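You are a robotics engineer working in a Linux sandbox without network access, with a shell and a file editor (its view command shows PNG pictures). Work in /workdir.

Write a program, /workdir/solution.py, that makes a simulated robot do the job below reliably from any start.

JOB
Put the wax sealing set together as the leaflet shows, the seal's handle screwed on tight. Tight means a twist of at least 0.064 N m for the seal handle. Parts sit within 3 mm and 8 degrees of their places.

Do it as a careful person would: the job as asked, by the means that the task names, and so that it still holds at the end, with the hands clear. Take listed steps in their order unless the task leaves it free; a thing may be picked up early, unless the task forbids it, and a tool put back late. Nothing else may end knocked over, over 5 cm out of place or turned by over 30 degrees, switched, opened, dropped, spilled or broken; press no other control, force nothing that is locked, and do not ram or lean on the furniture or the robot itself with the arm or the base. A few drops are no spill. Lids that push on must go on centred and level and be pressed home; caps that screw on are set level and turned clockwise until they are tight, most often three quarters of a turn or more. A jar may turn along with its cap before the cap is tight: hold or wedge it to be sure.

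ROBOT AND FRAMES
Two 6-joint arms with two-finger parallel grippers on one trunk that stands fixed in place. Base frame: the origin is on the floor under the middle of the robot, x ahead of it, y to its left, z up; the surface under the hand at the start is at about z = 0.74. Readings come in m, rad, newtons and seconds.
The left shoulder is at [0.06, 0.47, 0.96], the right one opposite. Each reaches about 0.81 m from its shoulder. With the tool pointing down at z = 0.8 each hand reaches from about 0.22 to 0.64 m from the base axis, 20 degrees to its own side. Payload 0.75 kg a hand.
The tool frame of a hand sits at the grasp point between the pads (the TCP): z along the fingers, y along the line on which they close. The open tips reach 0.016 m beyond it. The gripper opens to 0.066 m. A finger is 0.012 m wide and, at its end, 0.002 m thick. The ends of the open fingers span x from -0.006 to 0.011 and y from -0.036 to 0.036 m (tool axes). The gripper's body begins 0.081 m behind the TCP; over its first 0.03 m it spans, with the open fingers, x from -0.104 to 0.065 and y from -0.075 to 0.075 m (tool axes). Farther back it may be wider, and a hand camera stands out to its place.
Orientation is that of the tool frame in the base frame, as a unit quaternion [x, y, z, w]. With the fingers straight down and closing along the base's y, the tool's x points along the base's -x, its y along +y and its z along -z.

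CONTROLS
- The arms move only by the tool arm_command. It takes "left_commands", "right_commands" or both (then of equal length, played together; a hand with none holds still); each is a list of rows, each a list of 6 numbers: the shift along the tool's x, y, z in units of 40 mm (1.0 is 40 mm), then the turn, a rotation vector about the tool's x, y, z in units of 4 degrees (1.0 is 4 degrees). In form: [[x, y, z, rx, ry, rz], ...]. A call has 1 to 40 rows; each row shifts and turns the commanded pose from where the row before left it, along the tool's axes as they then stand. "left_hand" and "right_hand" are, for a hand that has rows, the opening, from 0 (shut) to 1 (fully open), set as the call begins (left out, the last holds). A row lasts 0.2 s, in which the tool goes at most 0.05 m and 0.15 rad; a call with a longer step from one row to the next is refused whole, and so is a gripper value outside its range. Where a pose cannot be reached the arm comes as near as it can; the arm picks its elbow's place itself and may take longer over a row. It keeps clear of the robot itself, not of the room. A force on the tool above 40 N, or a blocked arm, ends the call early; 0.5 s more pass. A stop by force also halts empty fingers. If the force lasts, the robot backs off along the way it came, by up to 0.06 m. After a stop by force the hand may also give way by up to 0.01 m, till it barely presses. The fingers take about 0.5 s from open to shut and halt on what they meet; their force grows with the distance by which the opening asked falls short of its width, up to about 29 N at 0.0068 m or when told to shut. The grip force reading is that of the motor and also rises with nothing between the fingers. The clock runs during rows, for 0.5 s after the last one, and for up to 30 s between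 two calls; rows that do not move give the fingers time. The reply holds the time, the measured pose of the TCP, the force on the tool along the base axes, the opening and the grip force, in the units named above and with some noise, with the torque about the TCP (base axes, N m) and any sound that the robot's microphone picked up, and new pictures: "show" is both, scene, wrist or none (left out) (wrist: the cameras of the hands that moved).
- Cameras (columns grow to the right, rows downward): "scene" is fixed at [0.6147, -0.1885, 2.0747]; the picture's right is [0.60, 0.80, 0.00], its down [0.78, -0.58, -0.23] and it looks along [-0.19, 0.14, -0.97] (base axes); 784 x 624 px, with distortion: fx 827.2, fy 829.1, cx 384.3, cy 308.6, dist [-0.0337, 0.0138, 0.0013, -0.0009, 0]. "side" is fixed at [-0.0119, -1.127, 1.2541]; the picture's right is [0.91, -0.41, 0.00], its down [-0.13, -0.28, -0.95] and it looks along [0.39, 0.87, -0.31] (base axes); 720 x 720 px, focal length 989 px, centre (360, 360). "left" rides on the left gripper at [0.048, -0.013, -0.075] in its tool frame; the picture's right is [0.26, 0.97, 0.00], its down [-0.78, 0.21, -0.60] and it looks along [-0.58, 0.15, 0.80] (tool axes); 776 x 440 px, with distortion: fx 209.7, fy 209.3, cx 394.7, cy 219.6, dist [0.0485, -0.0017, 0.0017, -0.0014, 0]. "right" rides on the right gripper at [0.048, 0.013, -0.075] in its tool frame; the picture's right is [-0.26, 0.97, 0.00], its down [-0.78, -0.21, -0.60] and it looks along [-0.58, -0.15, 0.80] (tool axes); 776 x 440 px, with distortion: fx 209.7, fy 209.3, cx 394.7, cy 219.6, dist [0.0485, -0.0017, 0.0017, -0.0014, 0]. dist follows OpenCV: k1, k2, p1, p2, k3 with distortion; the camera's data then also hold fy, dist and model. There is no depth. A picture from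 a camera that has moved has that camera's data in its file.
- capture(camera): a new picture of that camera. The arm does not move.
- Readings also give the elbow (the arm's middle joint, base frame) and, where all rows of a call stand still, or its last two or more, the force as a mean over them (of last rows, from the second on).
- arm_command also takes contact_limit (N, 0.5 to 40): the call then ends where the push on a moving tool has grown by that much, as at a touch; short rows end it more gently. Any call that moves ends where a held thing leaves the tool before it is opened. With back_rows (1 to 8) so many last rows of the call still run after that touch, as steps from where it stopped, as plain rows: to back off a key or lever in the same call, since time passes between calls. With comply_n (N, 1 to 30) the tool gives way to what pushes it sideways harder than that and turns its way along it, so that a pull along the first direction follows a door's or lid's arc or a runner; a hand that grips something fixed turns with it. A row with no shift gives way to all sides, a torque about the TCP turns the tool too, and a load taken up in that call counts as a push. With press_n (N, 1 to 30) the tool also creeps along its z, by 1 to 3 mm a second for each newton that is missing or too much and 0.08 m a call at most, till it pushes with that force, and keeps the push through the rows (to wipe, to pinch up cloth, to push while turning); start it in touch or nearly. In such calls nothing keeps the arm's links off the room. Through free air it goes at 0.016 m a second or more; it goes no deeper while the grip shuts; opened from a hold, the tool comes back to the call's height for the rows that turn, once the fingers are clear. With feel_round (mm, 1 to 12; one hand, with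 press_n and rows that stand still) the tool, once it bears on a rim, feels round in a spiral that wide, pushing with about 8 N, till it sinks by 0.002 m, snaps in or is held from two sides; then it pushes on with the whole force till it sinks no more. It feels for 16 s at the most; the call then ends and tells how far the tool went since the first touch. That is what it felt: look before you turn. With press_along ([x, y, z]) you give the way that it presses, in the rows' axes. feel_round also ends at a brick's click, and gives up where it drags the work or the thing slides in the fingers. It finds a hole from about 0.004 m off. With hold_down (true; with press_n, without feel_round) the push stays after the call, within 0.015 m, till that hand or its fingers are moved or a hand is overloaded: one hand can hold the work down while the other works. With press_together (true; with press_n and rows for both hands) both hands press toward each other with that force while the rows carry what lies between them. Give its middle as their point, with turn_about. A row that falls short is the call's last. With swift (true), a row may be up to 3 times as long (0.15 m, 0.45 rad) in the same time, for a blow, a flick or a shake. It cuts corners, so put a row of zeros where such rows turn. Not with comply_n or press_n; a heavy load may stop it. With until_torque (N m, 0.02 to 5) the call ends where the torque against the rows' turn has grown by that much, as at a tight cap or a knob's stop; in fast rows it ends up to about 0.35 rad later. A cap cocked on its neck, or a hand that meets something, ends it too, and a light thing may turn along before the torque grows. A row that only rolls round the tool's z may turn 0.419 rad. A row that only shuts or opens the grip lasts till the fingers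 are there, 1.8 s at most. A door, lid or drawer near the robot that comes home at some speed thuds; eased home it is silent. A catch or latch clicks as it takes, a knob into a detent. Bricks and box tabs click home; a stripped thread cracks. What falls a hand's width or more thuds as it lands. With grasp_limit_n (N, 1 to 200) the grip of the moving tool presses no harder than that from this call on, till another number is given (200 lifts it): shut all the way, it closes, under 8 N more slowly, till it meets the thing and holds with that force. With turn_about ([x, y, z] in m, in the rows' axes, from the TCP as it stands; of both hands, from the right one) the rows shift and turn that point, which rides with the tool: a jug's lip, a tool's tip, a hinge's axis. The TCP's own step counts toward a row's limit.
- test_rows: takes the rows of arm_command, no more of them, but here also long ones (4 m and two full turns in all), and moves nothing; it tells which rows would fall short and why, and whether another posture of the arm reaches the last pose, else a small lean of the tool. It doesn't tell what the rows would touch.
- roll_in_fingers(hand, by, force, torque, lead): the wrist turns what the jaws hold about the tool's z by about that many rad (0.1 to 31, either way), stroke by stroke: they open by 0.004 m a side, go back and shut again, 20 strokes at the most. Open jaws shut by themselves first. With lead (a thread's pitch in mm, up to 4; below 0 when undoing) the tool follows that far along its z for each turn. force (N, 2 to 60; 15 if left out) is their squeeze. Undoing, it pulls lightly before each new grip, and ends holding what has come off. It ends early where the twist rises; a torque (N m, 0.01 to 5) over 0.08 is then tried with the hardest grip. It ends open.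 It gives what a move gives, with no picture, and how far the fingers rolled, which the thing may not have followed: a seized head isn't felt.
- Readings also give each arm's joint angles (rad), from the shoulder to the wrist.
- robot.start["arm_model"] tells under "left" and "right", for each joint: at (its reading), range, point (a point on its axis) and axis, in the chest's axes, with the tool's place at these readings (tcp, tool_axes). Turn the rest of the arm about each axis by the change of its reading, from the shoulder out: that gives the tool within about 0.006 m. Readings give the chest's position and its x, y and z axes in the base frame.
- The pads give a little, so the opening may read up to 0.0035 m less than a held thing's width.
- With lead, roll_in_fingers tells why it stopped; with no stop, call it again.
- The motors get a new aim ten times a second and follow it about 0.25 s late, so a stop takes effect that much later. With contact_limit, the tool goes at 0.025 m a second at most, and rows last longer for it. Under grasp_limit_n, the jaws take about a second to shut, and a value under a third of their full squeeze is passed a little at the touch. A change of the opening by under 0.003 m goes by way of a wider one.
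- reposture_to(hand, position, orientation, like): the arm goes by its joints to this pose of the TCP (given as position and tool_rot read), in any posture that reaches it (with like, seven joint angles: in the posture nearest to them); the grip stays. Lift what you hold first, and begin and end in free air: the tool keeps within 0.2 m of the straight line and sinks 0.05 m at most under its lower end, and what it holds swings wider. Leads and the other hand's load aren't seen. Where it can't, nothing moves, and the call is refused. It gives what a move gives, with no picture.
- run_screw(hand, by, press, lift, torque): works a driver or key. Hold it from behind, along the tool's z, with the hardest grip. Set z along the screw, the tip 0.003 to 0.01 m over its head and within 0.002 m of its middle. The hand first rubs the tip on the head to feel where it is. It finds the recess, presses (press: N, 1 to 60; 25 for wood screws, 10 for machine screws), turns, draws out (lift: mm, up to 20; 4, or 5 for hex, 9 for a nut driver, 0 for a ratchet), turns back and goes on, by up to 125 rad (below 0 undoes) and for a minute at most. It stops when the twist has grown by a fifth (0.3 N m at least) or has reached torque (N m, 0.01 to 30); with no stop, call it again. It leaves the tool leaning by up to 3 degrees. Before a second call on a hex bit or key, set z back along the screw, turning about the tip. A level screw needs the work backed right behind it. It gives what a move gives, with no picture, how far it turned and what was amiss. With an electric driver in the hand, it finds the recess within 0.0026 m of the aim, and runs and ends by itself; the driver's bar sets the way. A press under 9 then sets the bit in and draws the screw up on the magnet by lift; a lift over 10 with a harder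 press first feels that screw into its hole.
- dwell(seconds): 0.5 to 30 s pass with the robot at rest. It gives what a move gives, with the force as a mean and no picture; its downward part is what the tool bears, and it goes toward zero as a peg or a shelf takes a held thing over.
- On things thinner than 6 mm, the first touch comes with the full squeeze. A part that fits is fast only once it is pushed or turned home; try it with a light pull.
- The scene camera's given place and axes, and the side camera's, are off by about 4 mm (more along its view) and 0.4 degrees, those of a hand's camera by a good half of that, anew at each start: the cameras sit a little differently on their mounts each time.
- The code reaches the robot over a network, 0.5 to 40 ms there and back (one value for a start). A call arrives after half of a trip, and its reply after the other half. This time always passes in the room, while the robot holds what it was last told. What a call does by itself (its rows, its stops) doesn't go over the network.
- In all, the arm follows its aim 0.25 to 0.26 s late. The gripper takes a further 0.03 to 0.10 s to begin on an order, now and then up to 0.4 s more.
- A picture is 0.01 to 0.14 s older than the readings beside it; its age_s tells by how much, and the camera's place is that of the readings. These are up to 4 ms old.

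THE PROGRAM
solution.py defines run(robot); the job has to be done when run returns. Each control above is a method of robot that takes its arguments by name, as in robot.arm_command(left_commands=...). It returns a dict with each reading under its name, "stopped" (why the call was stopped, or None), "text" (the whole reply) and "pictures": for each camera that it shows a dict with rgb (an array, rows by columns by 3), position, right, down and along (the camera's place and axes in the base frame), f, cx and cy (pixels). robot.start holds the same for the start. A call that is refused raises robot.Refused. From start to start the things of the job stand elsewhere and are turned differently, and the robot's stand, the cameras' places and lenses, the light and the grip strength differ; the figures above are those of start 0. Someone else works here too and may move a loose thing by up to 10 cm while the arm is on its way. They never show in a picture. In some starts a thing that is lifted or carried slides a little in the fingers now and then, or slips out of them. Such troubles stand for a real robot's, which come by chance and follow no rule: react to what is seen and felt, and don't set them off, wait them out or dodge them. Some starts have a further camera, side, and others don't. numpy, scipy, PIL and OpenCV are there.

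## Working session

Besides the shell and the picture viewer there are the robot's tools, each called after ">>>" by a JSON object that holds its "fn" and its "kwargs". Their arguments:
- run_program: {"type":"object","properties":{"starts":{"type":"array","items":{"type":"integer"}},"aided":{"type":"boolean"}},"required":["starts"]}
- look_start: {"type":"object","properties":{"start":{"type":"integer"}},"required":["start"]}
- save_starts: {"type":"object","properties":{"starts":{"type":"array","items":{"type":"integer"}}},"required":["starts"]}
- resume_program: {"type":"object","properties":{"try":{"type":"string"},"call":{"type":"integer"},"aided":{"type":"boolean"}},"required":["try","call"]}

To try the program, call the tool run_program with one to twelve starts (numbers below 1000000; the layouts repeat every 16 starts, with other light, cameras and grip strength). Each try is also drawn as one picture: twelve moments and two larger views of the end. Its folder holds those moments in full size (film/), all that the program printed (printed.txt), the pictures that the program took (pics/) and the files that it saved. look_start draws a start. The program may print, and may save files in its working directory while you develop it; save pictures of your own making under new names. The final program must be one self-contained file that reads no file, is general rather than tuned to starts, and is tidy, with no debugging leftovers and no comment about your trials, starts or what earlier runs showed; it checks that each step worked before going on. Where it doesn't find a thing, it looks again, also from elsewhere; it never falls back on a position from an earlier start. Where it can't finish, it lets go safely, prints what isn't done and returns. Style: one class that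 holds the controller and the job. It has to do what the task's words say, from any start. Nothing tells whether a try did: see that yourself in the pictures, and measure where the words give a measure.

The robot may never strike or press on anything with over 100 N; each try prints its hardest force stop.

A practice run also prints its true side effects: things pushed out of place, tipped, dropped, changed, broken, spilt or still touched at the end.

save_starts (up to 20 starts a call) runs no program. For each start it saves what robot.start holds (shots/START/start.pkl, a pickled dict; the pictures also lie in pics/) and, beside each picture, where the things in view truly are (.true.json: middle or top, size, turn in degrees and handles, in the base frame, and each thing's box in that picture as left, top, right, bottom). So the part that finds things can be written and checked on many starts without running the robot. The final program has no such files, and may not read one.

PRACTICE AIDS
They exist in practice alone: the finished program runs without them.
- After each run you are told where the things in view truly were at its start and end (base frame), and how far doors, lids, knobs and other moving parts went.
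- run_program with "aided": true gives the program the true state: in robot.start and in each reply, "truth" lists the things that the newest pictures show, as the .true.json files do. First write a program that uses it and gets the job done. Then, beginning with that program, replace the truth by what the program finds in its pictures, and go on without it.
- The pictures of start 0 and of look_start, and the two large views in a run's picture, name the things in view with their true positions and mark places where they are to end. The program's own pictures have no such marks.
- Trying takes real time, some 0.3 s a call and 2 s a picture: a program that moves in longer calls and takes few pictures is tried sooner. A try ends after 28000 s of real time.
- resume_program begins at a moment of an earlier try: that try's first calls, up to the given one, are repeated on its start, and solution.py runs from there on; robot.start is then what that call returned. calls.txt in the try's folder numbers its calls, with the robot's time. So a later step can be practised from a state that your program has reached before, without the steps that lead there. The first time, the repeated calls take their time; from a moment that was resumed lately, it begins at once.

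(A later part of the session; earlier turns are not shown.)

```bash
cd /workdir && cat src/b_belief.py src/c_move.py
```

```text
BLOCKS = [hand + suffix for hand in SIDES for suffix in (" joints", "", " camera")] + ["scene", *SHAPES]
SLOT = {name: slice(6 * i, 6 * i + 6) for i, name in enumerate(BLOCKS)}
FIT_DOUBT, NO_DOUBT, RESTING = spread(0.1, 0.1), spread(0, 0), spread((2, 2, 0.1), (0.05, 0.05, 3))
SHIFTED, SLID, JOLTED = spread((4, 4, 0.3), (0.3, 0.3, 6)), spread((2.5, 0.3, 2.5), (1, 7, 1)), spread(3, 5)
ABSENT, FOUND, PLAIN, FAINT = 0.42, 0.55, 0.75, {"tealight": 0.8}
CLEARANCE, PLAY, RELEASE, STROKE_OPENING = 0.016, 0.019, 0.014, 0.04
AWKWARD, WOBBLY = 20.0, 2.0
FIRM_TWIST, ROLL_FRICTION = 0.14, 0.03


class Assembler:
    """The controller and the job. A step that fails raises RuntimeError, and is tried again."""

    def __init__(self, robot):
        self.robot, self.reply = robot, robot.start
        self.rng = np.random.default_rng(0)
        self.local, self.parent = {}, {}
        self.cov = np.zeros((6 * len(BLOCKS),) * 2)
        self.offset = {hand: np.zeros(6) for hand in SIDES}
        self.joints = {hand: self.read_joints(hand) for hand in SIDES}
        self.aim = {hand: self.joints[hand].copy() for hand in SIDES}
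        self.lag = {hand: SAG.copy() for hand in SIDES}
        self.friction = {hand: FRICTION.copy() for hand in SIDES}
        self.way = {hand: np.zeros(6) for hand in SIDES}
        for hand in SIDES:
            self.suppose(hand, None, pose(), spread(1, 0.2))
            self.suppose(hand + " camera", hand, MOUNTS[hand], spread(2.3, 0.2))
            self.loosen(hand + " joints", np.diag(np.repeat([1.2, 2.8], 3) * DEG) ** 2)
        self.suppose("scene", None, make_view(robot.start["pictures"]["scene"]).given, spread((4, 4, 7), 0.4))
        self.calibrated, self.aligned = set(), set()
        self.lost, self.doubted, self.missed, self.left_at = set(SHAPES), set(), [], {}
        self.fumbles, self.turned, self.tight = 0, 0.0, False
        self.clutter, self.ground, self.leaflet = np.zeros((0, 3)), np.zeros((0, 3)), 0.59

    # -------------------------------------------------------------- the belief

    def suppose(self, name, parent, T, doubt):
        """Forgets what was known of a thing and takes it to be at T in its parent's frame."""
        self.local[name], self.parent[name] = T, parent
        self.cov[SLOT[name]] = self.cov[:, SLOT[name]] = 0
        self.loosen(name, doubt)

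    def loosen(self, name, doubt):
        self.cov[SLOT[name], SLOT[name]] += doubt

    def frame(self, name):
        """A thing's pose in the base frame, and how it moves (at the base's origin) with the belief."""
        J = np.zeros((6, len(self.cov)))
        if name is None:
            return pose(), J
        if name in SIDES:
            q = self.joints[name] + self.offset[name]
            outer, J[:, SLOT[name + " joints"]] = forward(name, q)[0], jacobian(name, q, np.zeros(3))
        else:
            outer, J = self.frame(self.parent[name])
        T = outer @ self.local[name]
        J[:, SLOT[name]] = lever(-T[:3, 3]) @ np.kron(np.eye(2), outer[:3, :3])
        return T, J

    def where(self, name):
        return self.frame(name)[0]

    def relative(self, name, other):
        """A thing's pose in another's frame, and how a step of it there follows from the belief."""
        (T, J), (U, K) = self.frame(name), self.frame(other)
        return inv(U) @ T, np.kron(np.eye(2), U[:3, :3].T) @ lever(T[:3, 3]) @ (J - K)

    def attach(self, name, parent):
        """From now on the thing moves with this parent."""
        change = np.eye(len(self.cov))
        self.local[name], change[SLOT[name]] = self.relative(name, parent)
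        self.parent[name], self.cov = parent, change @ self.cov @ change.T

    def relabel(self, name, turn):
        """Gives a part other axes, by a turn that leaves its shape as it is."""
        T, change = self.local[name], np.eye(len(self.cov))
        change[SLOT[name], SLOT[name]] = lever(T[:3, :3] @ turn[:3, 3])
        self.local[name], self.cov = T @ turn, change @ self.cov @ change.T

    def correct(self, name, other, found, information):
        """Takes in that a thing is at the pose found in another's frame, with that information."""
        total = np.zeros(len(self.cov))
        for _ in range(3):
            T, J = self.relative(name, other)
            gain = self.cov @ J.T
            doubt = J @ gain + FIT_DOUBT
            change = gain @ np.linalg.solve(doubt, gap(T, found) + J @ total) - total
            total += change
            for hand in SIDES:
                self.offset[hand] += change[SLOT[hand + " joints"]]
            for thing in self.local:
                self.local[thing] = nudge(self.local[thing], change[SLOT[thing]])
        self.cov -= gain @ np.linalg.solve(np.eye(6) + information @ doubt, information) @ gain.T
        self.cov = (self.cov + self.cov.T) / 2

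    def read_joints(self, hand):
        return backward(hand, pose(self.reply[hand + "_position"],
                                   Rotation.from_quat(self.reply[hand + "_tool_rot"]).as_matrix()))

    def width(self, hand):
        return self.reply[hand + "_grip_width"]

    def note_joints(self, hand, q):
        """The arm has gone to these readings; the farther it went, the less is known of its errors."""
        change = np.abs(q - self.joints[hand])
        self.joints[hand] = q
        self.loosen(hand + " joints", np.diag(np.minimum(change, 0.6)) * (0.15 * DEG) ** 2)
        kept = np.exp(-change @ [2, 2, 1, 0.5, 0.5, 0.3])
        self.cov[SLOT[hand]] *= kept
        self.cov[:, SLOT[hand]] *= kept
        self.local[hand] = nudge(pose(), kept * gap(pose(), self.local[hand]))
        self.loosen(hand, (1 - kept ** 2) * spread(1, 0.2) + spread(0.1, 0.02))

    # -------------------------------------------------------------- seeing

    def parts(self):
        return [name for name in SHAPES if name in self.local]

    def edges_of(self, view, name, T=None):
        """The edge rows that the view should show of a thing, where it is believed to be or at T."""
        back = inv(self.where(view.camera))
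        others = [(SHAPES[other], back @ self.where(other)) for other in self.parts() if other != name]
        return outline(view, SHAPES[name], back @ (self.where(name) if T is None else T), others)

    def measure(self, view, name, rows, extra=NO_DOUBT):
        """Fits a thing's edge rows to the picture, within the belief's doubt and an extra one of its own."""
        T, J = self.relative(name, view.camera)
        own = J[:, SLOT[name]]
        fit = locate(view, T, rows, J @ self.cov @ J.T + own @ extra @ own.T, self.rng)
        fit.extra, fit.share = extra, fit.share / FAINT.get(name, 1)
        return fit

    def accept(self, view, name, fit):
        self.loosen(name, fit.extra)
        self.correct(name, view.camera, fit.pose, fit.information)

    def turn_ring(self, view):
        """Only its three small holes tell how the ring is turned, so all turns are tried."""
        T, turns = self.relative("ring", view.camera)[0], np.arange(-60, 60) * DEG
        scores = edge_scores(view, np.array([T @ flat(0, 0, 0, turn) for turn in turns]), RING_HOLES, 1)
        if scores.max() > 1.15 * scores[np.abs(turns) < 2.5 * DEG].max() + 0.01:
            self.local["ring"] = self.local["ring"] @ flat(0, 0, 0, turns[scores.argmax()])

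    def take_in(self, view, needed=()):
        """Matches every part that the view shows enough of, the plainest first; gives those found.

        A needed part that fits poorly is sought more widely. A part on the board that does not show is doubted.
        """
        counts = {name: len(self.edges_of(view, name)) for name in self.parts()}
        found = []
        for name in sorted(counts, key=counts.get, reverse=True):
            if counts[name] < 20 or len(rows := self.edges_of(view, name)) < 20:
                continue
            fit = self.measure(view, name, rows)
            moved = SLID if self.parent[name] in SIDES else SHIFTED
            for extra, below, least in [(NO_DOUBT, PLAIN, FOUND), (moved, 0.9, 0.6), (JOLTED, 0.7, 0.7), (5 * moved, 0.7, PLAIN)]:
                if name in needed and fit.share < below:
                    wider = self.measure(view, name, rows, extra)
                    fit = wider if wider.share > max(fit.share + 0.08, least) else fit
            if fit.share >= (FOUND if name in needed else PLAIN):
                self.accept(view, name, fit)
                if name == "ring" and name in needed:
                    self.turn_ring(view)
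                self.doubted.discard(name)
                found.append(name)
            elif fit.share < ABSENT and len(rows) > 50 and self.parent[name] == "board":
                self.doubted.add(name)
        return found

    def find_fingers(self, view, hand):
        """Finds how the camera sits on the hand from the fingers' edges."""
        ends = both_fingers(FINGER_EDGES, self.width(hand)).reshape(-1, 2, 3)
        rows = np.array([(a + t * (b - a), unit(b - a), 0 * a) for a, b in ends for t in np.linspace(0, 1, 20)])
        fit = self.measure(view, hand, rows)
        if fit.share >= PLAIN:
            self.accept(view, hand, fit)
            self.calibrated.add(hand)

    def capture(self, camera):
        """A new view from the scene camera with the arms masked, or from a hand's with its fingers masked."""
        view = make_view(self.robot.capture(camera=camera)["pictures"][camera])
        view.camera = camera + " camera" * (camera in SIDES)
        if camera in SIDES:
            self.note_joints(camera, backward(camera, view.given @ inv(MOUNTS[camera])))
            if camera not in self.calibrated:
                self.find_fingers(view, camera)
            for finger in apply(inv(self.local[view.camera]), both_fingers(FINGER, self.width(camera))):
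                for k in range(len(finger) - 1):
                    mask_hull(view, finger[k:k + 2], 3)
        for hand in SIDES if camera == "scene" else ():
            back, joints = inv(self.where(camera)), forward(hand, self.joints[hand])[1]
            for box in [*HOUSING, *both_fingers(FINGER, self.width(hand))]:
                mask_hull(view, apply(back @ self.where(hand), box), 7)
            for link in (joints[1:3], joints[2:4], np.array([joints[4], apply(self.where(hand), -0.13 * UP)])):
                mask_hull(view, apply(back, link), 42)
        return view

    def look(self, hand, *needed, wanted=()):
        """Takes a picture with a hand's camera into the belief; it has to show the needed parts."""
        if name := self.held(hand):
            if not self.holds(hand, name):
                raise RuntimeError(f"the {name} has slipped from the fingers")
            self.loosen(name, spread(0.15, 0.3))
        found = self.take_in(self.capture(hand), {*needed, *wanted})
        if missing := set(needed) - set(found):
            raise self.loss("not where it should be", *missing)
        return found

    def loss(self, trouble, *names):
        """Counts these things as lost, notes where they were missed, and gives the error to raise."""
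        self.lost.update(names)
        self.missed += [(name, apply(self.where(name), LOOKS[name].patches.mean(0))[:2]) for name in names]
        return RuntimeError(f"{trouble}: {', '.join(sorted(names))}")

    # -------------------------------------------------------------- moving

    def send(self, hand, aims, still=0, **options):
        """Plays joint aims as rows."""
        rows, T = [], forward(hand, self.aim[hand])[0]
        for q in aims:
            U = forward(hand, q)[0]
            step = gap(T, U)
            count = int(max(norm(step[:3]) / 0.045, norm(step[3:]) / 0.14)) + 1
            for _ in range(count):
                rows.append((np.r_[step[:3] @ T[:3, :3] / 0.04, step[3:] @ T[:3, :3] / (4 * DEG)] / count).tolist())
                T = nudge(T, step / count)
            self.aim[hand] = q
        rows += [[0.0] * 6] * still
        for start in range(0, len(rows), 40):
            self.take_reply(self.robot.arm_command(**{hand + "_commands": rows[start:start + 40]}, **options))
            if why := self.reply["stopped"]:
                self.anchor(hand)
                raise RuntimeError(why)

    def take_reply(self, reply):
        self.reply = reply
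        for hand in SIDES:
            self.note_joints(hand, self.read_joints(hand))

    def anchor(self, hand):
        """After a stop the commanded pose is unknown: commands the pose where the arm stands."""
        self.aim[hand] = self.joints[hand] + self.lag[hand]
        T = forward(hand, self.aim[hand])[0]
        self.take_reply(self.robot.reposture_to(hand=hand, position=T[:3, 3].tolist(),
                                                orientation=Rotation.from_matrix(T[:3, :3]).as_quat().tolist()))

    def follow(self, hand, path, still=0, push=0.0, **options):
        """Goes through these joint readings, leading each joint by its friction, and pushing down by so many newtons.

        Without a push it learns the lag, and the shoulder's friction, from where the arm comes to rest.
        """
        aims, last = [], self.joints[hand]
        for q in path:
            self.way[hand] = np.where(np.abs(q - last) > 2e-4, np.sign(q - last), self.way[hand])
            load = push * jacobian(hand, q, apply(forward(hand, q)[0], TIP))[2]
            aims.append(q + self.lag[hand] + self.friction[hand] * self.way[hand] - load / STIFFNESS)
            last = q
        self.send(hand, aims, still, **options)
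        if not push:
            short = 0.8 * (last - self.joints[hand])
            wider = np.clip(self.friction[hand][1] + short[1] * self.way[hand][1] / 2, 0.01, 0.028) - self.friction[hand][1]
            self.friction[hand][1] += wider
            short[1] -= wider * self.way[hand][1]
            self.lag[hand] = np.clip(self.lag[hand] + short, SAG - MOST_LAG, SAG + MOST_LAG)

    def readings_for(self, hand, T):
        """What the joints read when the tool truly is at T."""
        return backward(hand, T @ inv(self.local[hand])) - self.offset[hand]

    def glide(self, hand, goal, pace=0.015, **options):
        """Takes the tool along a straight line, by pace a row."""
        T = self.where(hand)
        step = gap(T, goal)
        count = int(max(norm(step[:3]), 0.2 * norm(step[3:])) / pace) + 1
        shares = np.arange(1, count + 1) / count
        self.follow(hand, [self.within_reach(hand, nudge(T, step * share)) for share in shares], **options)

    def miss(self, hand, goal, point):
        """The step that takes a point of the tool to where it is with the tool at goal."""
        return gap(self.where(hand) @ pose(point), goal @ pose(point))

    def creep(self, hand, miss, point):
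        """One small step by miss at a point of the tool, sparing the shoulder a reversal where it can."""
        weights = 1 / np.array([0.3 * MM] * 2 + [1.5 * MM] + [0.5 * DEG] * 3)
        q = self.joints[hand]
        J = jacobian(hand, q + self.offset[hand], apply(self.where(hand), point)) * weights[:, None]
        for _ in range(2):
            step = np.linalg.solve(J.T @ J + np.eye(6) / 0.02 ** 2, J.T @ (miss * weights))
            J = J * ((step * self.way[hand] > 0) | (np.abs(step) > 0.3 * FRICTION))
        self.follow(hand, [q + step])

    def settle(self, hand, goal, point=TIP, across=0.6, height=2.0, turn=1.0):
        """Creeps until a point of the tool is within these bounds (mm, degrees) of its place at goal."""
        for _ in range(8):
            miss = self.miss(hand, goal, point)
            if norm(miss[:2]) < across * MM and abs(miss[2]) < height * MM and norm(miss[3:]) < turn * DEG:
                return True
            self.creep(hand, 0.7 * miss, point)
        return False

    def grip(self, hand, width, force=200):
        """Opens or shuts the fingers to a width and gives the width that they come to."""
        self.send(hand, [], 4, grasp_limit_n=force, **{hand + "_hand": float(np.clip(width / JAW, 0, 1))})
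        return self.width(hand)

    # -------------------------------------------------------------- keeping clear

    def held(self, hand):
        return next((name for name in self.parts() if self.parent[name] == hand), None)

    def obstacles(self, *without, clutter=True):
        """Points on everything that stands on the table."""
        skins = [apply(self.where(name), SHAPES[name].skin) for name in self.parts()
                 if name not in without and self.parent[name] not in SIDES]
        return np.concatenate([self.clutter[:None if clutter else 0], *skins])

    def room(self, T, width, obstacles):
        """How far the hand at T keeps from the obstacles, the table and the leaflet, beyond a margin."""
        corners = np.concatenate([both_fingers(FINGER, width).reshape(-1, 3), HOUSING.reshape(-1, 3)])
        points = apply(T, corners)
        behind = (self.leaflet - points[:, 0]) * np.cos(LEAFLET_LEAN) + (points[:, 2] - TABLE) * np.sin(LEAFLET_LEAN)
        room = np.min(np.minimum(points[:, 2] - TABLE, behind - 4 * MM) - 0.06 * norm(corners - TIP))
        near = apply(inv(T), obstacles[norm(obstacles - T[:3, 3]) < 0.2])
        return min(room, np.min(-depth_in_hand(near, width) - 0.06 * norm(near - TIP), initial=1.0))

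    def travel(self, hand, goal, width=None):
        """Goes up, over and down to goal, as low as is safe for the hand and what it holds."""
        name, obstacles = self.held(hand), self.obstacles()
        start, wide = self.where(hand), max(self.width(hand), width or 0)

        def clear(q):
            T = forward(hand, q + self.offset[hand])[0]
            room = self.room(T, wide, obstacles)
            if name:
                U = T @ self.local[name]
                room = min(room, apply(U, SHAPES[name].skin)[:, 2].min() - TABLE - 0.01,
                           -depth_in(SHAPES[name], apply(inv(U), obstacles)).max())
            return room

        ways = []
        for level in min(start[2, 3], goal[2, 3]) + np.arange(0, 0.2, 0.012):
            ends = [self.within_reach(hand, raised(T, max(0, level - T[2, 3]))) for T in (start, goal)]
            count = int(np.max(np.abs(ends[1] - ends[0]) / [0.04, 0.04, 0.08, 0.1, 0.1, 0.13])) + 2
            ways.append((min(map(clear, np.linspace(*ends, 2 * count))), level, ends, count))
            if ways[-1][0] > CLEARANCE:
                break
        _, level, path, count = max(ways, key=lambda way: way[0])
        if level > start[2, 3] + 0.003:
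            self.glide(hand, raised(start, level - start[2, 3]))
        opening = {} if width is None else {hand + "_hand": min(width / JAW, 1.0)}
        ease = np.sin(np.linspace(0, np.pi / 2, int(1.3 * count) + 1)[1:]) ** 2
        self.follow(hand, path[0] + ease[:, None] * (path[-1] - path[0]), 1, **opening)
        if level > goal[2, 3] + 0.003:
            self.glide(hand, goal, still=1)

    def within_reach(self, hand, T):
        """The joint readings for T, drawn in toward the shoulder if the arm would be stretched."""
        out = (T[:3, 3] - HAND * T[:3, 2] - shoulder(hand)) * [1, 1, 0]
        for _ in range(30):
            q = self.readings_for(hand, T)
            if q[2] >= LOW[2] - 0.05:
                break
            T = nudge(T, np.r_[-0.002 * unit(out), 0, 0, 0])
        return q

    def strain(self, hand, T, margin=0.0):
        """How awkward poses are for an arm: very much so within margin of a joint's end, and infinite out of reach."""
        q = self.readings_for(hand, T)
        strain = (np.maximum([0, 0, 1, 0, 0.6, 0] - q, 0) ** 2 @ [0, 0, 3, 0, 3, 0] + q ** 2 @ [0, 0, 0, 0.25, 0, 0.06]
                  + 1.5 * (np.pi - tilt_of(T)) ** 2)
        slack = np.minimum((q - LOW) * [1, 1, 1, 1, 2, 1], 10 * (HIGH - q)).min(-1)
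        return np.where(slack < 0, np.inf, strain + AWKWARD * (slack < margin))

    def park(self, hand, ahead=0.26):
        """Takes a hand out of the other's way and out of the scene camera's view of the work."""
        tip = (0.38, 0.3 * SIDES[hand], 0.87) if self.held(hand) else (ahead, (0.72 - ahead) * SIDES[hand], 0.97)
        goal = pointing(tip, (ahead - 0.22) * SIDES[hand], 0)
        if norm(self.where(hand)[:3, 3] - goal[:3, 3]) > 0.06:
            self.travel(hand, goal)

    def view_from(self, hand, point, distance):
        """Brings a hand's camera to bear on a point about that far beyond the fingertips; gives whether it could."""
        self.park(OTHER[hand])
        obstacles = self.obstacles()
        for away, lean in product(distance + np.array([0, 0.04, 0.08]), np.arange(5, 60, 5) * DEG):
            T = pointing(point, bearing(hand, point), lean) @ pose((-0.02, 0, -away))
            if self.strain(hand, T) < np.inf and self.room(T, JAW, obstacles) > 0.03:
                self.travel(hand, T, None if self.held(hand) else JAW)
                return True
        return False
```

```bash
cd /workdir && cat src/d_find.py
```

```text
    # -------------------------------------------------------------- finding things

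    def riders(self, name):
        return [other for other in self.parts() if self.parent[other] == name]

    def fit_at(self, view, name, T, doubt):
        """Fits a thing that rests near T to the picture; None if too little of it would show."""
        back = inv(self.where(view.camera))
        turn, rows = np.kron(np.eye(2), back[:3, :3]), self.edges_of(view, name, T)
        if len(rows) >= 12:
            return locate(view, back @ T, rows, turn @ doubt @ turn.T, self.rng)

    def rate(self, view, top, name, T, doubt=RESTING):
        """How well a thing at T fits the picture by its edges and its colour, from 0 to 1."""
        fit = self.fit_at(view, name, T, doubt)
        if fit is None or fit.share < FOUND:
            return 0.0
        T, look = self.where(view.camera) @ fit.pose, LOOKS[name]
        pixels = np.rint(project(top, apply(inv(top.given) @ T, look.patches))).astype(int)
        column, row = np.clip(pixels, 0, np.array(EXTENT) - 1).T
        patches = apply(T, look.patches)
        if any(depth_in(SHAPES[other], apply(inv(self.where(other)), patches)).max() > -MM
               for other in set(self.parts()) - self.lost - {name}):
            return 0.0
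        misses = sum(other == name and norm(at - patches.mean(0)[:2]) < 0.015 for other, at in self.missed)
        return fit.share ** 2 * np.sqrt(tinted(top.colours[row, column], look.tint).mean()) * 0.75 ** misses

    def come_to_rest(self, name, T, eye):
        """How a part that shows from eye as if it lay on the table at T lies on the things there; None if there are none."""
        others = [(SHAPES[other], inv(self.where(other))) for other in set(self.parts()) - self.lost - {name}
                  if norm(self.where(other)[:3, 3] - T[:3, 3]) < 0.2]
        centre, heights = LOOKS[name].patches.mean(0), np.arange(0, 76, 2) * MM
        ray = eye - apply(T, centre)
        for step in range(4):
            skin, middle = apply(T, SHAPES[name].skin), apply(T, centre)
            columns = skin[:, None] * [1, 1, 0] + (TABLE + heights[:, None] + 2 * MM) * UP
            solid = np.zeros(columns.shape[:2], bool)
            for body, back in others:
                solid |= depth_in(body, apply(back, columns)) > MM
            if not step and not solid.any():
                return None
            floor, arms = TABLE + (solid * (heights + 4 * MM)).max(1), (skin - middle)[:, [1, 0]] * [1, -1]
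            lift, *tilts = linprog([1] + [MM] * 4, -np.c_[np.ones(len(skin)), arms, -arms], skin[:, 2] - floor,
                                   bounds=[(None, None)] + [(0, 0.25)] * 4).x
            turn = rot((tilts[0] - tilts[2], tilts[1] - tilts[3], 0))
            T = pose(middle + lift * ray / ray[2], turn) @ pose(-middle) @ T
        return T

    def odds(self, name, T):
        """How likely a thing is to be at T: near where it left the hand, or else not far from the board."""
        at = apply(T, LOOKS[name].patches.mean(0))[:2]
        if name in self.left_at:
            return 1.6 * (norm(at - self.left_at[name][:2]) < 0.15)
        away = 0 if name == "board" or "board" in self.lost else norm(at - self.where("board")[:2, 3])
        return np.interp(away, (0.3, 0.42), (1, 0.5))

    def resting_places(self, view, top, name):
        """Where a thing may lie, on the table or on other things, as odds, parent, pose and doubt."""
        for rest in LOOKS[name].rests:
            doubt = RESTING + (tilt_of(rest) > DEG) * spread(0.5, 1) + (tilt_of(rest) > 1) * spread((3, 3, 0), 0)
            places = likely_places(top, name, rest, CORNER[0] if name == "board" else self.leaflet)
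            if name in RODS and name in self.left_at and tilt_of(rest) < DEG:
                places = standing_places(view, inv(self.where(view.camera)), name, self.left_at[name])
            for T in places:
                if name == "board" and self.riders(name) and T[:3, 0] @ self.where(name)[:3, 0] < 0:
                    T = T @ flat(0, 0, 0, np.pi)
                odds = self.odds(name, T)
                if odds and name in PARTS and (U := self.come_to_rest(name, T, top.given[:3, 3])) is not None:
                    yield 0.6 * odds, None, U, doubt + spread((1, 1, 3), 4)
                    odds *= 0.5
                if odds:
                    yield odds, None, T, doubt

    def own_places(self, name):
        """The places made for a part that it may be in, given like resting places."""
        if name in PILLARS and "rack" not in self.lost:
            for hole in RACK_HOLES:
                yield 1.7, "rack", hole, spread(0.4, 0.7)
        if name in self.left_at:
            seat = PARTS[name].seats[0, :3, 3]
            if norm(apply(self.where("board"), seat) - self.left_at[name]) < 0.04:
                for turn in range(0, 360, 4 if name == "spoon" else 360):
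                    yield 1.3, "board", flat(*seat, yaw_of(self.relative(name, "board")[0]) + turn * DEG), spread(1, 2)

    def spot(self, view, top, name):
        """Seeks a thing anywhere on the table and takes it into the belief; gives whether it is found."""
        merit = 0.3 if name in self.lost else max(0.3, 1.3 * self.rate(view, top, name, self.where(name)))
        for places in (self.own_places(name), self.resting_places(view, top, name)):
            rated = [(odds * self.rate(view, top, name, self.where(parent) @ T, RESTING if parent else doubt), parent, T, doubt)
                     for odds, parent, T, doubt in places]
            score, parent, T, doubt = max(rated, key=lambda place: place[0], default=[0] * 4)
            if score > merit:
                self.suppose(name, parent, T, doubt + (parent is None) * spread((30, 30, 0), (0, 0, 20)))
                if parent == "board":
                    self.doubted.add(name)
                elif parent is None:
                    fit = self.fit_at(view, name, T, doubt)
                    self.correct(name, view.camera, fit.pose, fit.information)
                    self.loosen(name, 0.3 * doubt)
                return True
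        return False

    def map_table(self, top):
        """Notes the other things on the table, and the table's own extent."""
        points = on_table(*np.meshgrid(*map(np.arange, EXTENT)))
        bare = (tinted(cv2.blur(top.colours, (3, 3)), BARE) > 0.3) & (points[..., 0] < self.leaflet - 0.004)
        bare = cv2.morphologyEx(np.uint8(bare & (top.masked == 0)), cv2.MORPH_OPEN, np.ones((5, 5)))
        regions = cv2.findContours(bare, cv2.RETR_EXTERNAL, cv2.CHAIN_APPROX_SIMPLE)[0]
        table = cv2.fillConvexPoly(0 * bare, cv2.convexHull(max(regions, key=cv2.contourArea)), 1)
        inside = cv2.distanceTransform(table, cv2.DIST_L2, 3) * GRAIN
        for name in set(self.parts()) - self.lost:
            mask_hull(top, apply(inv(top.given) @ self.where(name), SHAPES[name].skin), 4)
        other = np.uint8((inside > 0.01) & (bare == 0) & (top.masked == 0))
        other = cv2.morphologyEx(other, cv2.MORPH_OPEN, np.ones((5, 5)))
        self.clutter = lifted(points[::3, ::3][other[::3, ::3] > 0], top.given[:3, 3], 0.024)
        self.ground = points[::10, ::10][inside[::10, ::10] > 0.035]

    def review(self, camera):
        """Checks the loose things against a new picture and seeks those that are lost or have moved."""
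        view = self.capture(camera)
        seen = self.take_in(view)
        top = overhead(view, self.where(view.camera))
        for name in LOOKS:
            moved = (camera == "scene" and name not in seen and self.parent.get(name, name) is None
                     and len(self.edges_of(view, name)) > 20)
            if (name in self.lost or moved) and self.spot(view, top, name):
                self.lost.discard(name)
                if name == "board" and camera == "scene" and not len(self.ground):
                    self.leaflet = leaflet_foot(top, self.where(name))
        if camera == "scene" and "board" not in self.lost and not any(map(self.held, SIDES)):
            self.map_table(top)

    def search_near(self, hand, x, y):
        """Seeks the lost things about a point on the table with a hand's camera."""
        point = np.array([x, y, TABLE])
        if self.lost and self.view_from(hand, point - 0.06 * heading(bearing(hand, point)), 0.16):
            self.review(hand)

    def survey(self):
        """Finds what is lost: with the scene camera, where a hand last had it, with the arms elsewhere, and all over."""
        for ahead in (0.26, 0.12):
            for hand in SIDES:
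                self.park(hand, ahead)
            self.review("scene")
            for name in sorted(self.lost & set(self.left_at)):
                for hand in SIDES:
                    self.search_near(hand, *self.left_at[name][:2])
                if name in self.lost:
                    del self.left_at[name]
            if not self.lost:
                return
        for behind, y in product((0.08, 0.2), (0.24, 0.08, -0.08, -0.24)):
            self.search_near("left" if y > 0 else "right", self.leaflet - behind, y)
        if self.lost:
            raise RuntimeError("cannot find: " + ", ".join(sorted(self.lost)))

    def align(self, hand):
        """Learns an arm's errors from what its camera shows of the board and the rack."""
        seen = []
        for name, distance in [("board", 0.13), ("rack", 0.1), ("board", 0.18), ("rack", 0.16)]:
            if len(seen) < 2 and self.view_from(hand, self.where(name)[:3, 3], distance):
                seen += {name} & set(self.look(hand))
        if not seen:
            raise RuntimeError(f"the {hand} hand's camera does not find the board")
        self.aligned.add(hand)
```

```bash
cd /workdir && sed -n 245,330p src/a_geo.py
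```

```text
def backward(hand, T):
    """The joint angles for poses of the tool, elbow up; the arm is stretched where it falls short."""
    x, y, z = np.moveaxis(T[..., :3, 3] - HAND * T[..., :3, 2] - shoulder(hand), -1, 0)
    upper, crank = norm(UPPER_ARM), np.arctan2(UPPER_ARM[0], UPPER_ARM[2])
    bend = np.arccos(np.clip((x * x + y * y + z * z - upper ** 2 - FOREARM ** 2) / (2 * upper * FOREARM), -1, 1))
    swing = np.arctan2(y, x)
    lift = np.arctan2(np.hypot(x, y), z) - np.arctan2(FOREARM * np.sin(bend), upper + FOREARM * np.cos(bend))
    out, sine, cosine = heading(swing), np.sin(lift + bend)[..., None], np.cos(lift + bend)[..., None]
    M = np.stack([cosine * out - sine * UP, np.cross(UP, out), sine * out + cosine * UP], -2) @ T[..., :3, :3]
    s = -SIDES[hand]
    return np.stack([s * swing, lift - crank, bend + crank, s * np.arctan2(M[..., 1, 2], M[..., 0, 2]),
                     tilt_of(M), s * np.arctan2(M[..., 2, 1], -M[..., 2, 0])], -1)


def bearing(hand, point):
    """The azimuth of a point as seen from a shoulder."""
    return np.arctan2(*(point - shoulder(hand))[1::-1])


def pointing(tip, azimuth, lean):
    """The tool's pose with the fingertips at tip, leaning toward azimuth, closing along a level line."""
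    R = rot((0, 0, azimuth)) @ rot((0, np.pi - lean, 0))
    return pose(np.asarray(tip) - R @ TIP, R)


def both_fingers(points, width):
    """Points of one finger, given from its inner face, on both fingers at this opening."""
    return np.array([(points + [0, width / 2, 0]) * [1, side, 1] for side in (1, -1)])


def depth_in_hand(points, width):
    """About how far points (tool frame) lie inside the hand; below 0 outside."""
    x, y, z = points[:, 0], np.abs(points[:, 1]) - width / 2, points[:, 2]
    front, back, inner, outer = (np.interp(-z, -FINGER[:, 0, 2], FINGER[:, corner, axis])
                                 for corner, axis in ((0, 0), (2, 0), (0, 1), (1, 1)))
    depths = [np.min([front - x, x - back, y - inner, 0.9 * (outer - y), FINGER[0, 0, 2] - z], 0)]
    return np.max(depths + [np.minimum(points - box[0], box[-1] - points).min(1) for box in HOUSING], 0)


# ------------------------------------------------------------------ the parts

STOVE, POCKET = np.array([-36, 0, 0]), np.array([54, 0, 0])
HOLES = 31 * heading(np.array([90, 210, 330]) * DEG)
RACK_HOLES = np.array([pose((x * MM, 0, 4.7 * MM)) for x in (-69, -23, 23, 69)])
PILLARS = ("pillar 1", "pillar 2", "pillar 3")
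RODS = (*PILLARS, "handle")
SHAPES = {
    "board": shape(slab((170, 92, 14), radius=10.3), lathe([(19.6, 11.3), (19.6, 14)], STOVE, hole=True),
                   slab((25, 25, 3.6), POCKET + 10.4 * UP, hole=True),
                   *(lathe([(4, 6), (4, 14)], STOVE + at, hole=True, unseen=[0]) for at in HOLES)),
    "rack": shape(slab((180, 50, 11.7))),
    "tealight": shape(lathe([(18.7, 0), (18.7, 15)])),
    **dict.fromkeys(PILLARS, shape(lathe([(2.9, 0), (3.9, 1.8), (3.9, 7)], unseen=[2]), lathe([(6, 7), (6, 49)]),
                                   lathe([(3.9, 49), (3.9, 54.2), (2.9, 56)], unseen=[0]))),
    "ring": shape(lathe([(42, 0), (42, 9.7)]), lathe([(17, 0), (17, 9.7)], hole=True),
                  *(lathe([(4.4, 0), (4.4, 9.7)], at, hole=True) for at in HOLES)),
    "spoon": shape(lathe([(20.9, -1.8), (20.9, 0)]), lathe([(10, -14), (16, -1.8)], unseen=[1]),
                   lathe([(14.8, -1), (14.8, 0)], hole=True, unseen=[0]), slab((24.5, 5.7, 1.8), (32.9, 0, -1.8)),
                   lathe([(3.5, 0), (5.7, 7), (5.7, 55.3)], (44.9, 0, 0.3), rot((0, 88 * DEG, 0)))),
    "head": shape(slab((23.8, 23.8, 12)), lathe([(2, 12), (2, 20.6)], unseen=[0])),
    "handle": shape(lathe([(7, 0), (7, 13.3), (6.3, 23.5), (11.6, 41.2), (11.85, 56.7), (8.9, 63.8)], bands=[1])),
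}


def grips(pinch, width, azimuths=range(0, 360, 15), aside=(0,), rolls=(0,), cost=0.0):
    """Ways to take a part (mm, degrees), each as the tool's pose on it, the part's width there and a cost.

    pinch: where the fingertips take it; azimuths, aside, rolls: how the hand may face, stand off and roll.
    """
    return [(pointing((pinch + off * heading((azimuth + 90) * DEG) + 2 * np.sin(2 * lean) * UP) * MM, azimuth * DEG, lean)
             @ pose(TIP) @ pose(axes=rot((roll * DEG, 0, 0))) @ pose(-TIP), width * MM, cost)
            for off, azimuth, lean, roll in product(aside, azimuths, np.arange(0, 71, 5) * DEG, rolls)]


def side_grips(heights, width):
    """Ways to take a rod that lies with its x axis down: at these heights, at any slant, the hand either way round."""
    return [(flat(0, 0, height * MM, roll * DEG) @ pointing((2.5 * MM, 0, 0), 0, slant * DEG) @ pose(TIP)
             @ flat(0, 0, 0, turn) @ pose(-TIP), width * MM, 1.0)
            for height, roll, slant, turn in product(heights, (-15, 0, 15), range(20, 161, 5), (0, np.pi))]


def labellings(name, T):
    """The turns that leave a part at T as it is and suit its grips: a fallen rod gets its x axis down."""
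    if name not in RODS or tilt_of(T) < 45 * DEG:
```

```bash
cd /workdir && cat src/e_hand.py src/f_job.py
```

```text
    # -------------------------------------------------------------- taking and putting

    def plan(self, name, start, ends):
        """The easiest hand, grasp and end for taking a part from start (None: as it is held) to one of the ends."""
        kind, obstacles, cramps = PARTS[name], self.obstacles(name), {}
        hands, grasps, widths, costs = SIDES, kind.grasps, kind.widths, kind.costs
        if start is None:
            hands, grasps, widths, costs = [self.parent[name]], inv(self.local[name])[None], [self.width(self.parent[name])], 0

        def cramp(T, width):
            key = (np.round(T, 3) + 0).tobytes(), width
            if key not in cramps:
                room = self.room(T, width, obstacles)
                cramps[key] = np.inf if room < -2.5 * MM else max(0, 1 - room / (2 * MM)) ** 2
            return cramps[key]

        best = SimpleNamespace(cost=np.inf)
        for hand, turn in product(hands, [pose()] if start is None else labellings(name, start)):
            strains = costs + self.strain(hand, ends[:, None] @ grasps, 0.06 * (start is not None))
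            if start is not None:
                strains = strains + self.strain(hand, start @ turn @ grasps, 0.06)
            for end, k in zip(*np.unravel_index(np.argsort(strains, None), strains.shape)):
                cost = strains[end, k]
                if cost >= best.cost:
                    break
                if start is not None:
                    cost += cramp(start @ turn @ grasps[k], widths[k] + PLAY)
                if cost < best.cost:
                    cost += cramp(ends[end] @ grasps[k], widths[k] + RELEASE)
                if cost < best.cost:
                    best = SimpleNamespace(cost=cost, hand=hand, grasp=grasps[k], width=widths[k], end=end, turn=turn)
        return best

    def plan_stopover(self, name, start):
        """The easiest plan by way of a place on the bare table, where the part is set down and taken anew."""
        rests, turns = LOOKS[name].rests, inv(PARTS[name].seats[0]) @ PARTS[name].seats
        others, ground = cKDTree(self.obstacles(name)[:, :2]), cKDTree(self.ground[:, :2])
        middle = self.ground[np.abs(self.ground[:, 1]) < 0.25]
        best, tried = SimpleNamespace(cost=np.inf), 0
        for point in self.rng.permutation(np.repeat(middle, 4, 0)):
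            place = flat(*point, self.rng.uniform(0, 2 * np.pi)) @ rests[tried % len(rests)]
            skin = apply(place, SHAPES[name].skin)[:, :2]
            if tried < 30 + 150 / len(turns) and others.query(skin)[0].min() > 0.012 and ground.query(skin)[0].max() < 0.025:
                tried += 1
                plan = self.plan(name, start, place @ turns)
                if plan.cost < best.cost:
                    plan.place = place @ turns[plan.end]
                    onward = self.plan(name, place, self.where("board") @ PARTS[name].seats).cost
                    plan.cost += min(onward, 50) if start is None or tilt_of(start) > 10 * DEG else onward
                    plan.cost += WOBBLY * (name in PILLARS and tilt_of(place) < DEG)
                    best = min(best, plan, key=lambda plan: plan.cost)
        return best

    def holds(self, hand, name):
        return self.width(hand) > 0.5 * MM and np.abs(self.width(hand) + MM - PARTS[name].widths).min() < 0.005

    def take(self, name, plan):
        """Picks a part up, and checks by the fingers' width and a picture that the hand has it.

        Gives False, with the hand still clear, if a closer look shows that the plan does not fit.
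        """
        self.relabel(name, plan.turn)
        hand, grasp, planned = plan.hand, plan.grasp, self.where(name) @ plan.grasp

        def goal(height=0.0):
            return raised(self.where(name) @ grasp, height)

        over = apply(self.where(name), SHAPES[name].skin)[:, 2].max() - apply(goal(), TIP)[2]
        self.park(OTHER[hand])
        self.travel(hand, goal(over + 0.03), JAW)
        self.loosen(name, spread((0.5, 0.5, 0), (0, 0, 1)))
        self.look(hand, name)
        if norm(gap(planned, goal()) * [1, 1, 1, 0.06, 0.06, 0.06]) > 0.012:
            return False
        self.glide(hand, goal(over + 0.008), still=1, **{hand + "_hand": min((plan.width + PLAY) / JAW, 1.0)})
        self.look(hand, name)
        self.glide(hand, goal(0.004), 0.006)
        self.look(hand)
        self.settle(hand, goal(), across=0.8, height=1.3)
        holder = self.parent[name]
        self.attach(name, hand)
        self.fumbles = 0
        if holder:
            self.loosen(holder, spread((2, 2, 0), (0, 0, 1.5)))
        self.grip(hand, 0)
        self.local[name][1, 3] -= apply(self.local[name] @ grasp, TIP)[1]
        self.loosen(name, spread(1, 2.5))
        if not self.holds(hand, name):
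            raise self.loss("missed by the fingers", name)
        self.glide(hand, raised(self.where(hand), 0.02), 0.006)
        self.look(hand, name)
        return True

    def offset_under(self, name):
        """Half of how far the tops of the parts that this one fits onto stand off their places on the board."""
        tops = [apply(self.local[other], SHAPES[other].high * UP) - PARTS[other].seats[0, :3, 3]
                for other in UNDER.get(name, ())]
        return np.mean(tops or [0 * UP], 0) * [0.5, 0.5, 0]

    def sink(self, hand, goal, point, entry, across):
        """Lowers a held part in small steps, only while it is in line, until it is down or something bears it."""
        owed, free = 0.0, (self.lag[hand].copy(), self.friction[hand].copy())
        for _ in range(26):
            miss = self.miss(hand, goal, point)
            height = -miss[2]
            if height < -0.7 * MM:
                break
            lined = norm(miss[:2]) < across * MM or height < entry - 1.5 * MM
            miss = 0.7 * miss
            miss[2] = -2.2 * MM if lined else min(0, entry + 2 * MM - height)
            self.creep(hand, miss, point)
            went = height + self.miss(hand, goal, point)[2]
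            owed = max(0, owed - miss[2] - went) * (1 if went < MM and height - went < entry + 2 * MM else 0.5)
            if owed < 2 * MM:
                free = self.lag[hand].copy(), self.friction[hand].copy()
            borne = height < 0.8 * MM or self.reply[hand + "_contact_force"][2] > 7
            if owed > 9 * MM or (went < 0.3 * MM and owed > 3 * MM and borne):
                break
        self.lag[hand], self.friction[hand] = free

    def put(self, name, parent, seat):
        """Sets the held part on a seat in the parent's frame, trying again where it catches, and lets go."""
        hand, needed = self.parent[name], [name, parent] if parent else []
        entry, across = (PARTS[name].entry, 0.6) if parent else (0.0, 3)
        aside = 0 * UP

        def goal(height=0.0):
            shift = aside + self.offset_under(name) if parent else aside
            return raised(self.where(parent) @ pose(shift) @ seat, height) @ inv(self.local[name])

        self.park(OTHER[hand])
        self.travel(hand, goal(entry + 0.018))
        self.loosen(name, spread(0.5, 1.5))
        self.look(hand, *needed, wanted=[name])
        for aside in np.r_[np.zeros((2, 3)), circle(0.8 * MM, 0, 4)]:
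            self.glide(hand, goal(entry + 0.008), 0.005)
            self.look(hand, *needed, wanted=[name])
            self.settle(hand, goal(entry + 0.003), self.local[name][:3, 3], across)
            self.look(hand, *needed, wanted=[name])
            self.sink(hand, goal(), self.local[name][:3, 3], entry, across)
            self.loosen(name, spread(0.5, 1))
            self.look(hand, *needed, wanted=[name])
            down = -self.miss(hand, goal(), self.local[name][:3, 3])[2] < max(2.1 * MM, entry / 2.5)
            if down or not parent:
                break
            self.loosen(name, spread(0.3, 0.7))
        self.follow(hand, [self.joints[hand]])
        self.release(name, parent)
        if down and parent:
            self.local[name] = flat(*seat[:3, 3], yaw_of(self.local[name]))
        self.grip(hand, self.width(hand) + RELEASE)
        self.lift_clear(hand, name)
        self.look(hand, name)

    def release(self, name, parent):
        """Takes a part to have left the hand."""
        self.attach(name, parent)
        self.loosen(name, spread(1, 2))
        self.left_at[name] = self.where(name)[:3, 3]

    def lift_clear(self, hand, name):
        top = apply(self.where(name), SHAPES[name].skin)[:, 2].max()
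        self.lag[hand] = SAG.copy()
        self.glide(hand, raised(self.where(hand), max(0.02, top + 0.015 - apply(self.where(hand), TIP)[2])), 0.008, still=1)

    def set_down(self, name):
        """Puts a held part on the bare table."""
        plan = self.plan_stopover(name, None)
        if plan.cost == np.inf:
            raise RuntimeError(f"there is no place to set the {name} down")
        self.put(name, None, plan.place)

    # -------------------------------------------------------------- screwing

    def plan_strokes(self):
        """The hand, its grasp and its azimuths, in clockwise order, for the widest stroke about the handle."""
        at, obstacles, options = self.where("handle")[:3, 3], self.obstacles("handle"), []
        for hand, lean in product(SIDES, np.arange(0, 56, 5) * DEG):
            grasp = pointing(KNOB, 0, lean) @ pose(TIP - PAD)
            azimuths = bearing(hand, at) + np.arange(90, -91, -5) * DEG
            poses = np.array([flat(*at, azimuth) @ grasp for azimuth in azimuths])
            free = (self.strain(hand, poses, 0.17) < AWKWARD) & [self.room(T, STROKE_OPENING, obstacles) > 0 for T in poses]
            for run in np.split(azimuths[free], np.flatnonzero(np.diff(np.flatnonzero(free)) > 1) + 1):
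                options.append((len(run) * (np.cos(lean) - 0.3), hand, grasp, run))
        _, hand, grasp, azimuths = max(options, key=lambda option: option[0])
        if len(azimuths) < 7:
            raise RuntimeError("no hand can turn the handle")
        return hand, grasp, azimuths

    def stroke(self, hand, steps, stride):
        """Grips the handle and turns it clockwise by steps of 5 degrees, pressing down; gives whether it gets firm."""
        start, axis, lag = self.where(hand), pose(self.where("handle")[:3, 3]), self.lag[hand].copy()
        self.grip(hand, 0)
        if not self.holds(hand, "handle"):
            raise RuntimeError("the fingers have missed the handle")
        made, twist = 0, 0.0
        while made < steps and twist < FIRM_TWIST:
            turns = range(made + 1, min(steps, made + (stride if twist < FIRM_TWIST / 2 else 1)) + 1)
            goals = np.array([axis @ flat(0, 0, 0, -5 * DEG * k) @ inv(axis) @ start for k in turns])
            self.follow(hand, self.readings_for(hand, goals), push=6)
            made, T = turns[-1], self.where(hand)
            twist = -forward(hand, self.joints[hand])[0][:3, 2] @ self.reply[hand + "_ft_torque"] - ROLL_FRICTION
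            if twist < FIRM_TWIST / 2:
                miss = self.miss(hand, goals[-1], PAD) * [1, 1, 0, 1, 1, 1]
                self.lag[hand] += 0.6 * np.linalg.solve(jacobian(hand, self.joints[hand], apply(T, PAD)), miss)
        self.turned += 5 * DEG * made
        self.lag[hand] = lag
        self.follow(hand, [self.joints[hand]])
        self.grip(hand, STROKE_OPENING)
        return twist >= FIRM_TWIST

    def screw(self):
        """Turns the handle down stroke by stroke, until two strokes in a row find it firm on the head."""
        hand, grasp, azimuths = self.plan_strokes()
        firm = 0

        def goal(azimuth):
            return flat(*self.where("handle")[:3, 3], azimuth) @ grasp

        self.park(OTHER[hand])
        self.travel(hand, raised(goal(azimuths[0]), 0.04), STROKE_OPENING)
        self.look(hand, "handle", "board")
        self.glide(hand, raised(goal(azimuths[0]), 0.003), 0.006)
        self.look(hand, "handle", "board")
        ahead = azimuths
        while not self.tight:
            if not self.seated("handle") or not self.seated("head"):
                raise RuntimeError("the seal has left its place")
            if firm > 3 or self.turned > 14 * np.pi:
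                raise RuntimeError("the handle does not screw down")
            self.settle(hand, goal(ahead[0]), PAD, across=1, height=3, turn=2)
            board, low = self.where("board"), self.local["handle"][2, 3] < HANDLE_HOME + 1.9 * MM
            firm = firm + 1 if self.stroke(hand, len(ahead) - 1, 1 if firm else 2 if low else 3) else 0
            self.loosen("handle", spread((0.4, 0.4, 0.7), 0.5))
            self.loosen("board", spread((1.5, 1.5, 0), (0, 0, 3)))
            ahead = azimuths[len(azimuths) // 3:][:9] if firm else azimuths
            now = np.argmin([norm(gap(self.where(hand), goal(azimuth))[3:]) for azimuth in azimuths])
            back = np.linspace(azimuths[now], ahead[0], int(abs(ahead[0] - azimuths[now]) / (10 * DEG)) + 2)
            self.follow(hand, [self.readings_for(hand, goal(azimuth)) for azimuth in back], 1)
            self.look(hand, "handle", "board")
            firm += wrap(yaw_of(board) - yaw_of(self.where("board"))) > 5 * DEG
            self.tight = firm >= 2 and (self.local["handle"][2, 3] < HANDLE_HOME + 1.9 * MM or self.turned > 7 * np.pi)
        self.lift_clear(hand, "handle")
        self.doubted = set(PARTS)

    # -------------------------------------------------------------- the job

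    def seated(self, name):
        """Whether a part is believed to sit in its place on the board."""
        if name in self.lost or self.parent[name] != "board":
            return False
        kind = PARTS[name]
        off = inv(kind.seats[0]) @ self.local[name]
        lowest = HANDLE_HOME - kind.seats[0, 2, 3] if name == "handle" else 0
        return (norm(off[:2, 3]) < 3.2 * MM and lowest - 3 * MM < off[2, 3] < 2.4 * MM and tilt_of(off) < 4 * DEG
                and (kind.turns < 20 * DEG or abs(wrap(yaw_of(off), kind.turns)) < 6 * DEG))

    def undone(self):
        """The parts that are not in their places, in the leaflet's order; the farthest pillar goes first."""
        if "board" not in self.local:
            return list(PARTS)
        board = self.where("board")
        pillars = sorted(PILLARS, key=lambda name: -(board @ PARTS[name].seats[0])[0, 3])
        return [name for name in ("tealight", *pillars, "ring", "spoon", "head", "handle") if not self.seated(name)]

    def fit(self, name):
        """Brings a part to its place on the board, or a stage nearer where no hand can do that in one go."""
        seats = PARTS[name].seats
        if self.parent[name] not in SIDES:
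            plan = self.plan(name, self.where(name), self.where("board") @ seats)
            if plan.cost > 2.5 and (stopover := self.plan_stopover(name, self.where(name))).cost + 0.5 < plan.cost:
                if self.take(name, stopover):
                    self.put(name, None, stopover.place)
                return
            if plan.cost == np.inf:
                raise self.loss("out of the hands' reach", name)
            if not self.take(name, plan):
                return
        plan = self.plan(name, None, self.where("board") @ seats)
        if plan.cost == np.inf or self.fumbles >= 2:
            return self.set_down(name)
        self.put(name, "board", seats[plan.end])
        if name == "handle":
            self.turned, self.tight = 0.0, False
        elif self.seated(name):
            self.suppose(name, "board", flat(*seats[0, :3, 3], yaw_of(self.local[name])), spread((0.4, 0.4, 0.15), 0.7))

    def inspect(self):
        """Looks the work over, from both sides if need be; a part that plainly is not in its place counts as lost."""
        unseen = {name for name in self.doubted if self.seated(name)}
        for name in unseen:
            self.loosen(name, spread((0.5, 0.5, 0.1), 1))
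        self.doubted = set()
        for hand in SIDES:
            if unseen and self.view_from(hand, raised(self.where("board"), 0.03)[:3, 3], 0.09):
                unseen -= set(self.look(hand, "board", wanted=unseen))
        self.lost |= unseen & self.doubted
        self.doubted = set()

    def recover(self):
        """After a failed step: frees the hands of what they do not really hold, lifts them, and looks anew."""
        for hand in SIDES:
            self.lag[hand] = SAG.copy()
            if (name := self.held(hand)) and not self.holds(hand, name):
                self.release(name, None)
                self.lost.add(name)
            elif name:
                self.lost.discard(name)
                self.fumbles += 1
            if not self.held(hand) and self.width(hand) < JAW - RELEASE:
                self.grip(hand, self.width(hand) + RELEASE)
            if (height := TABLE + 0.11 - apply(self.where(hand), TIP)[2]) > 0:
                self.glide(hand, raised(self.where(hand), height), 0.01)
        self.survey()

    def advance(self):
        """Does the next thing that the job needs."""
        undone = self.undone()
        if self.lost:
            self.survey()
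        elif hands := [hand for hand in SIDES if hand not in self.aligned]:
            self.align(hands[0])
        elif spare := [name for name in map(self.held, SIDES) if name and name not in undone[:1]]:
            self.set_down(spare[0])
        elif self.doubted and not any(map(self.held, SIDES)):
            self.inspect()
        elif undone:
            self.fit(undone[0])
        else:
            self.screw()

    def run(self):
        failed, troubles = False, []
        for _ in range(60):
            done = self.tight and not (failed or self.lost or self.doubted or self.undone())
            if done or len(troubles) > 12 or troubles[-4:] == troubles[-1:] * 4 != []:
                break
            try:
                self.recover() if failed else self.advance()
                failed = False
            except (RuntimeError, self.robot.Refused) as trouble:
                print("Step failed:", trouble)
                failed, troubles = True, troubles + [str(trouble)]
        self.finish()

    def finish(self):
        """Lets go of what is still held, takes the hands away and tells what is not done."""
        for hand in SIDES:
            try:
                if name := self.held(hand):
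                    self.set_down(name)
                self.park(hand)
            except (RuntimeError, self.robot.Refused) as trouble:
                print(f"The {hand} hand could not withdraw:", trouble)
        undone = self.undone() + ["tightening the handle"] * (not self.tight)
        print("Not done: " + ", ".join(undone) if undone else "The set is together and the handle is tight.")


def run(robot):
    Assembler(robot).run()
```

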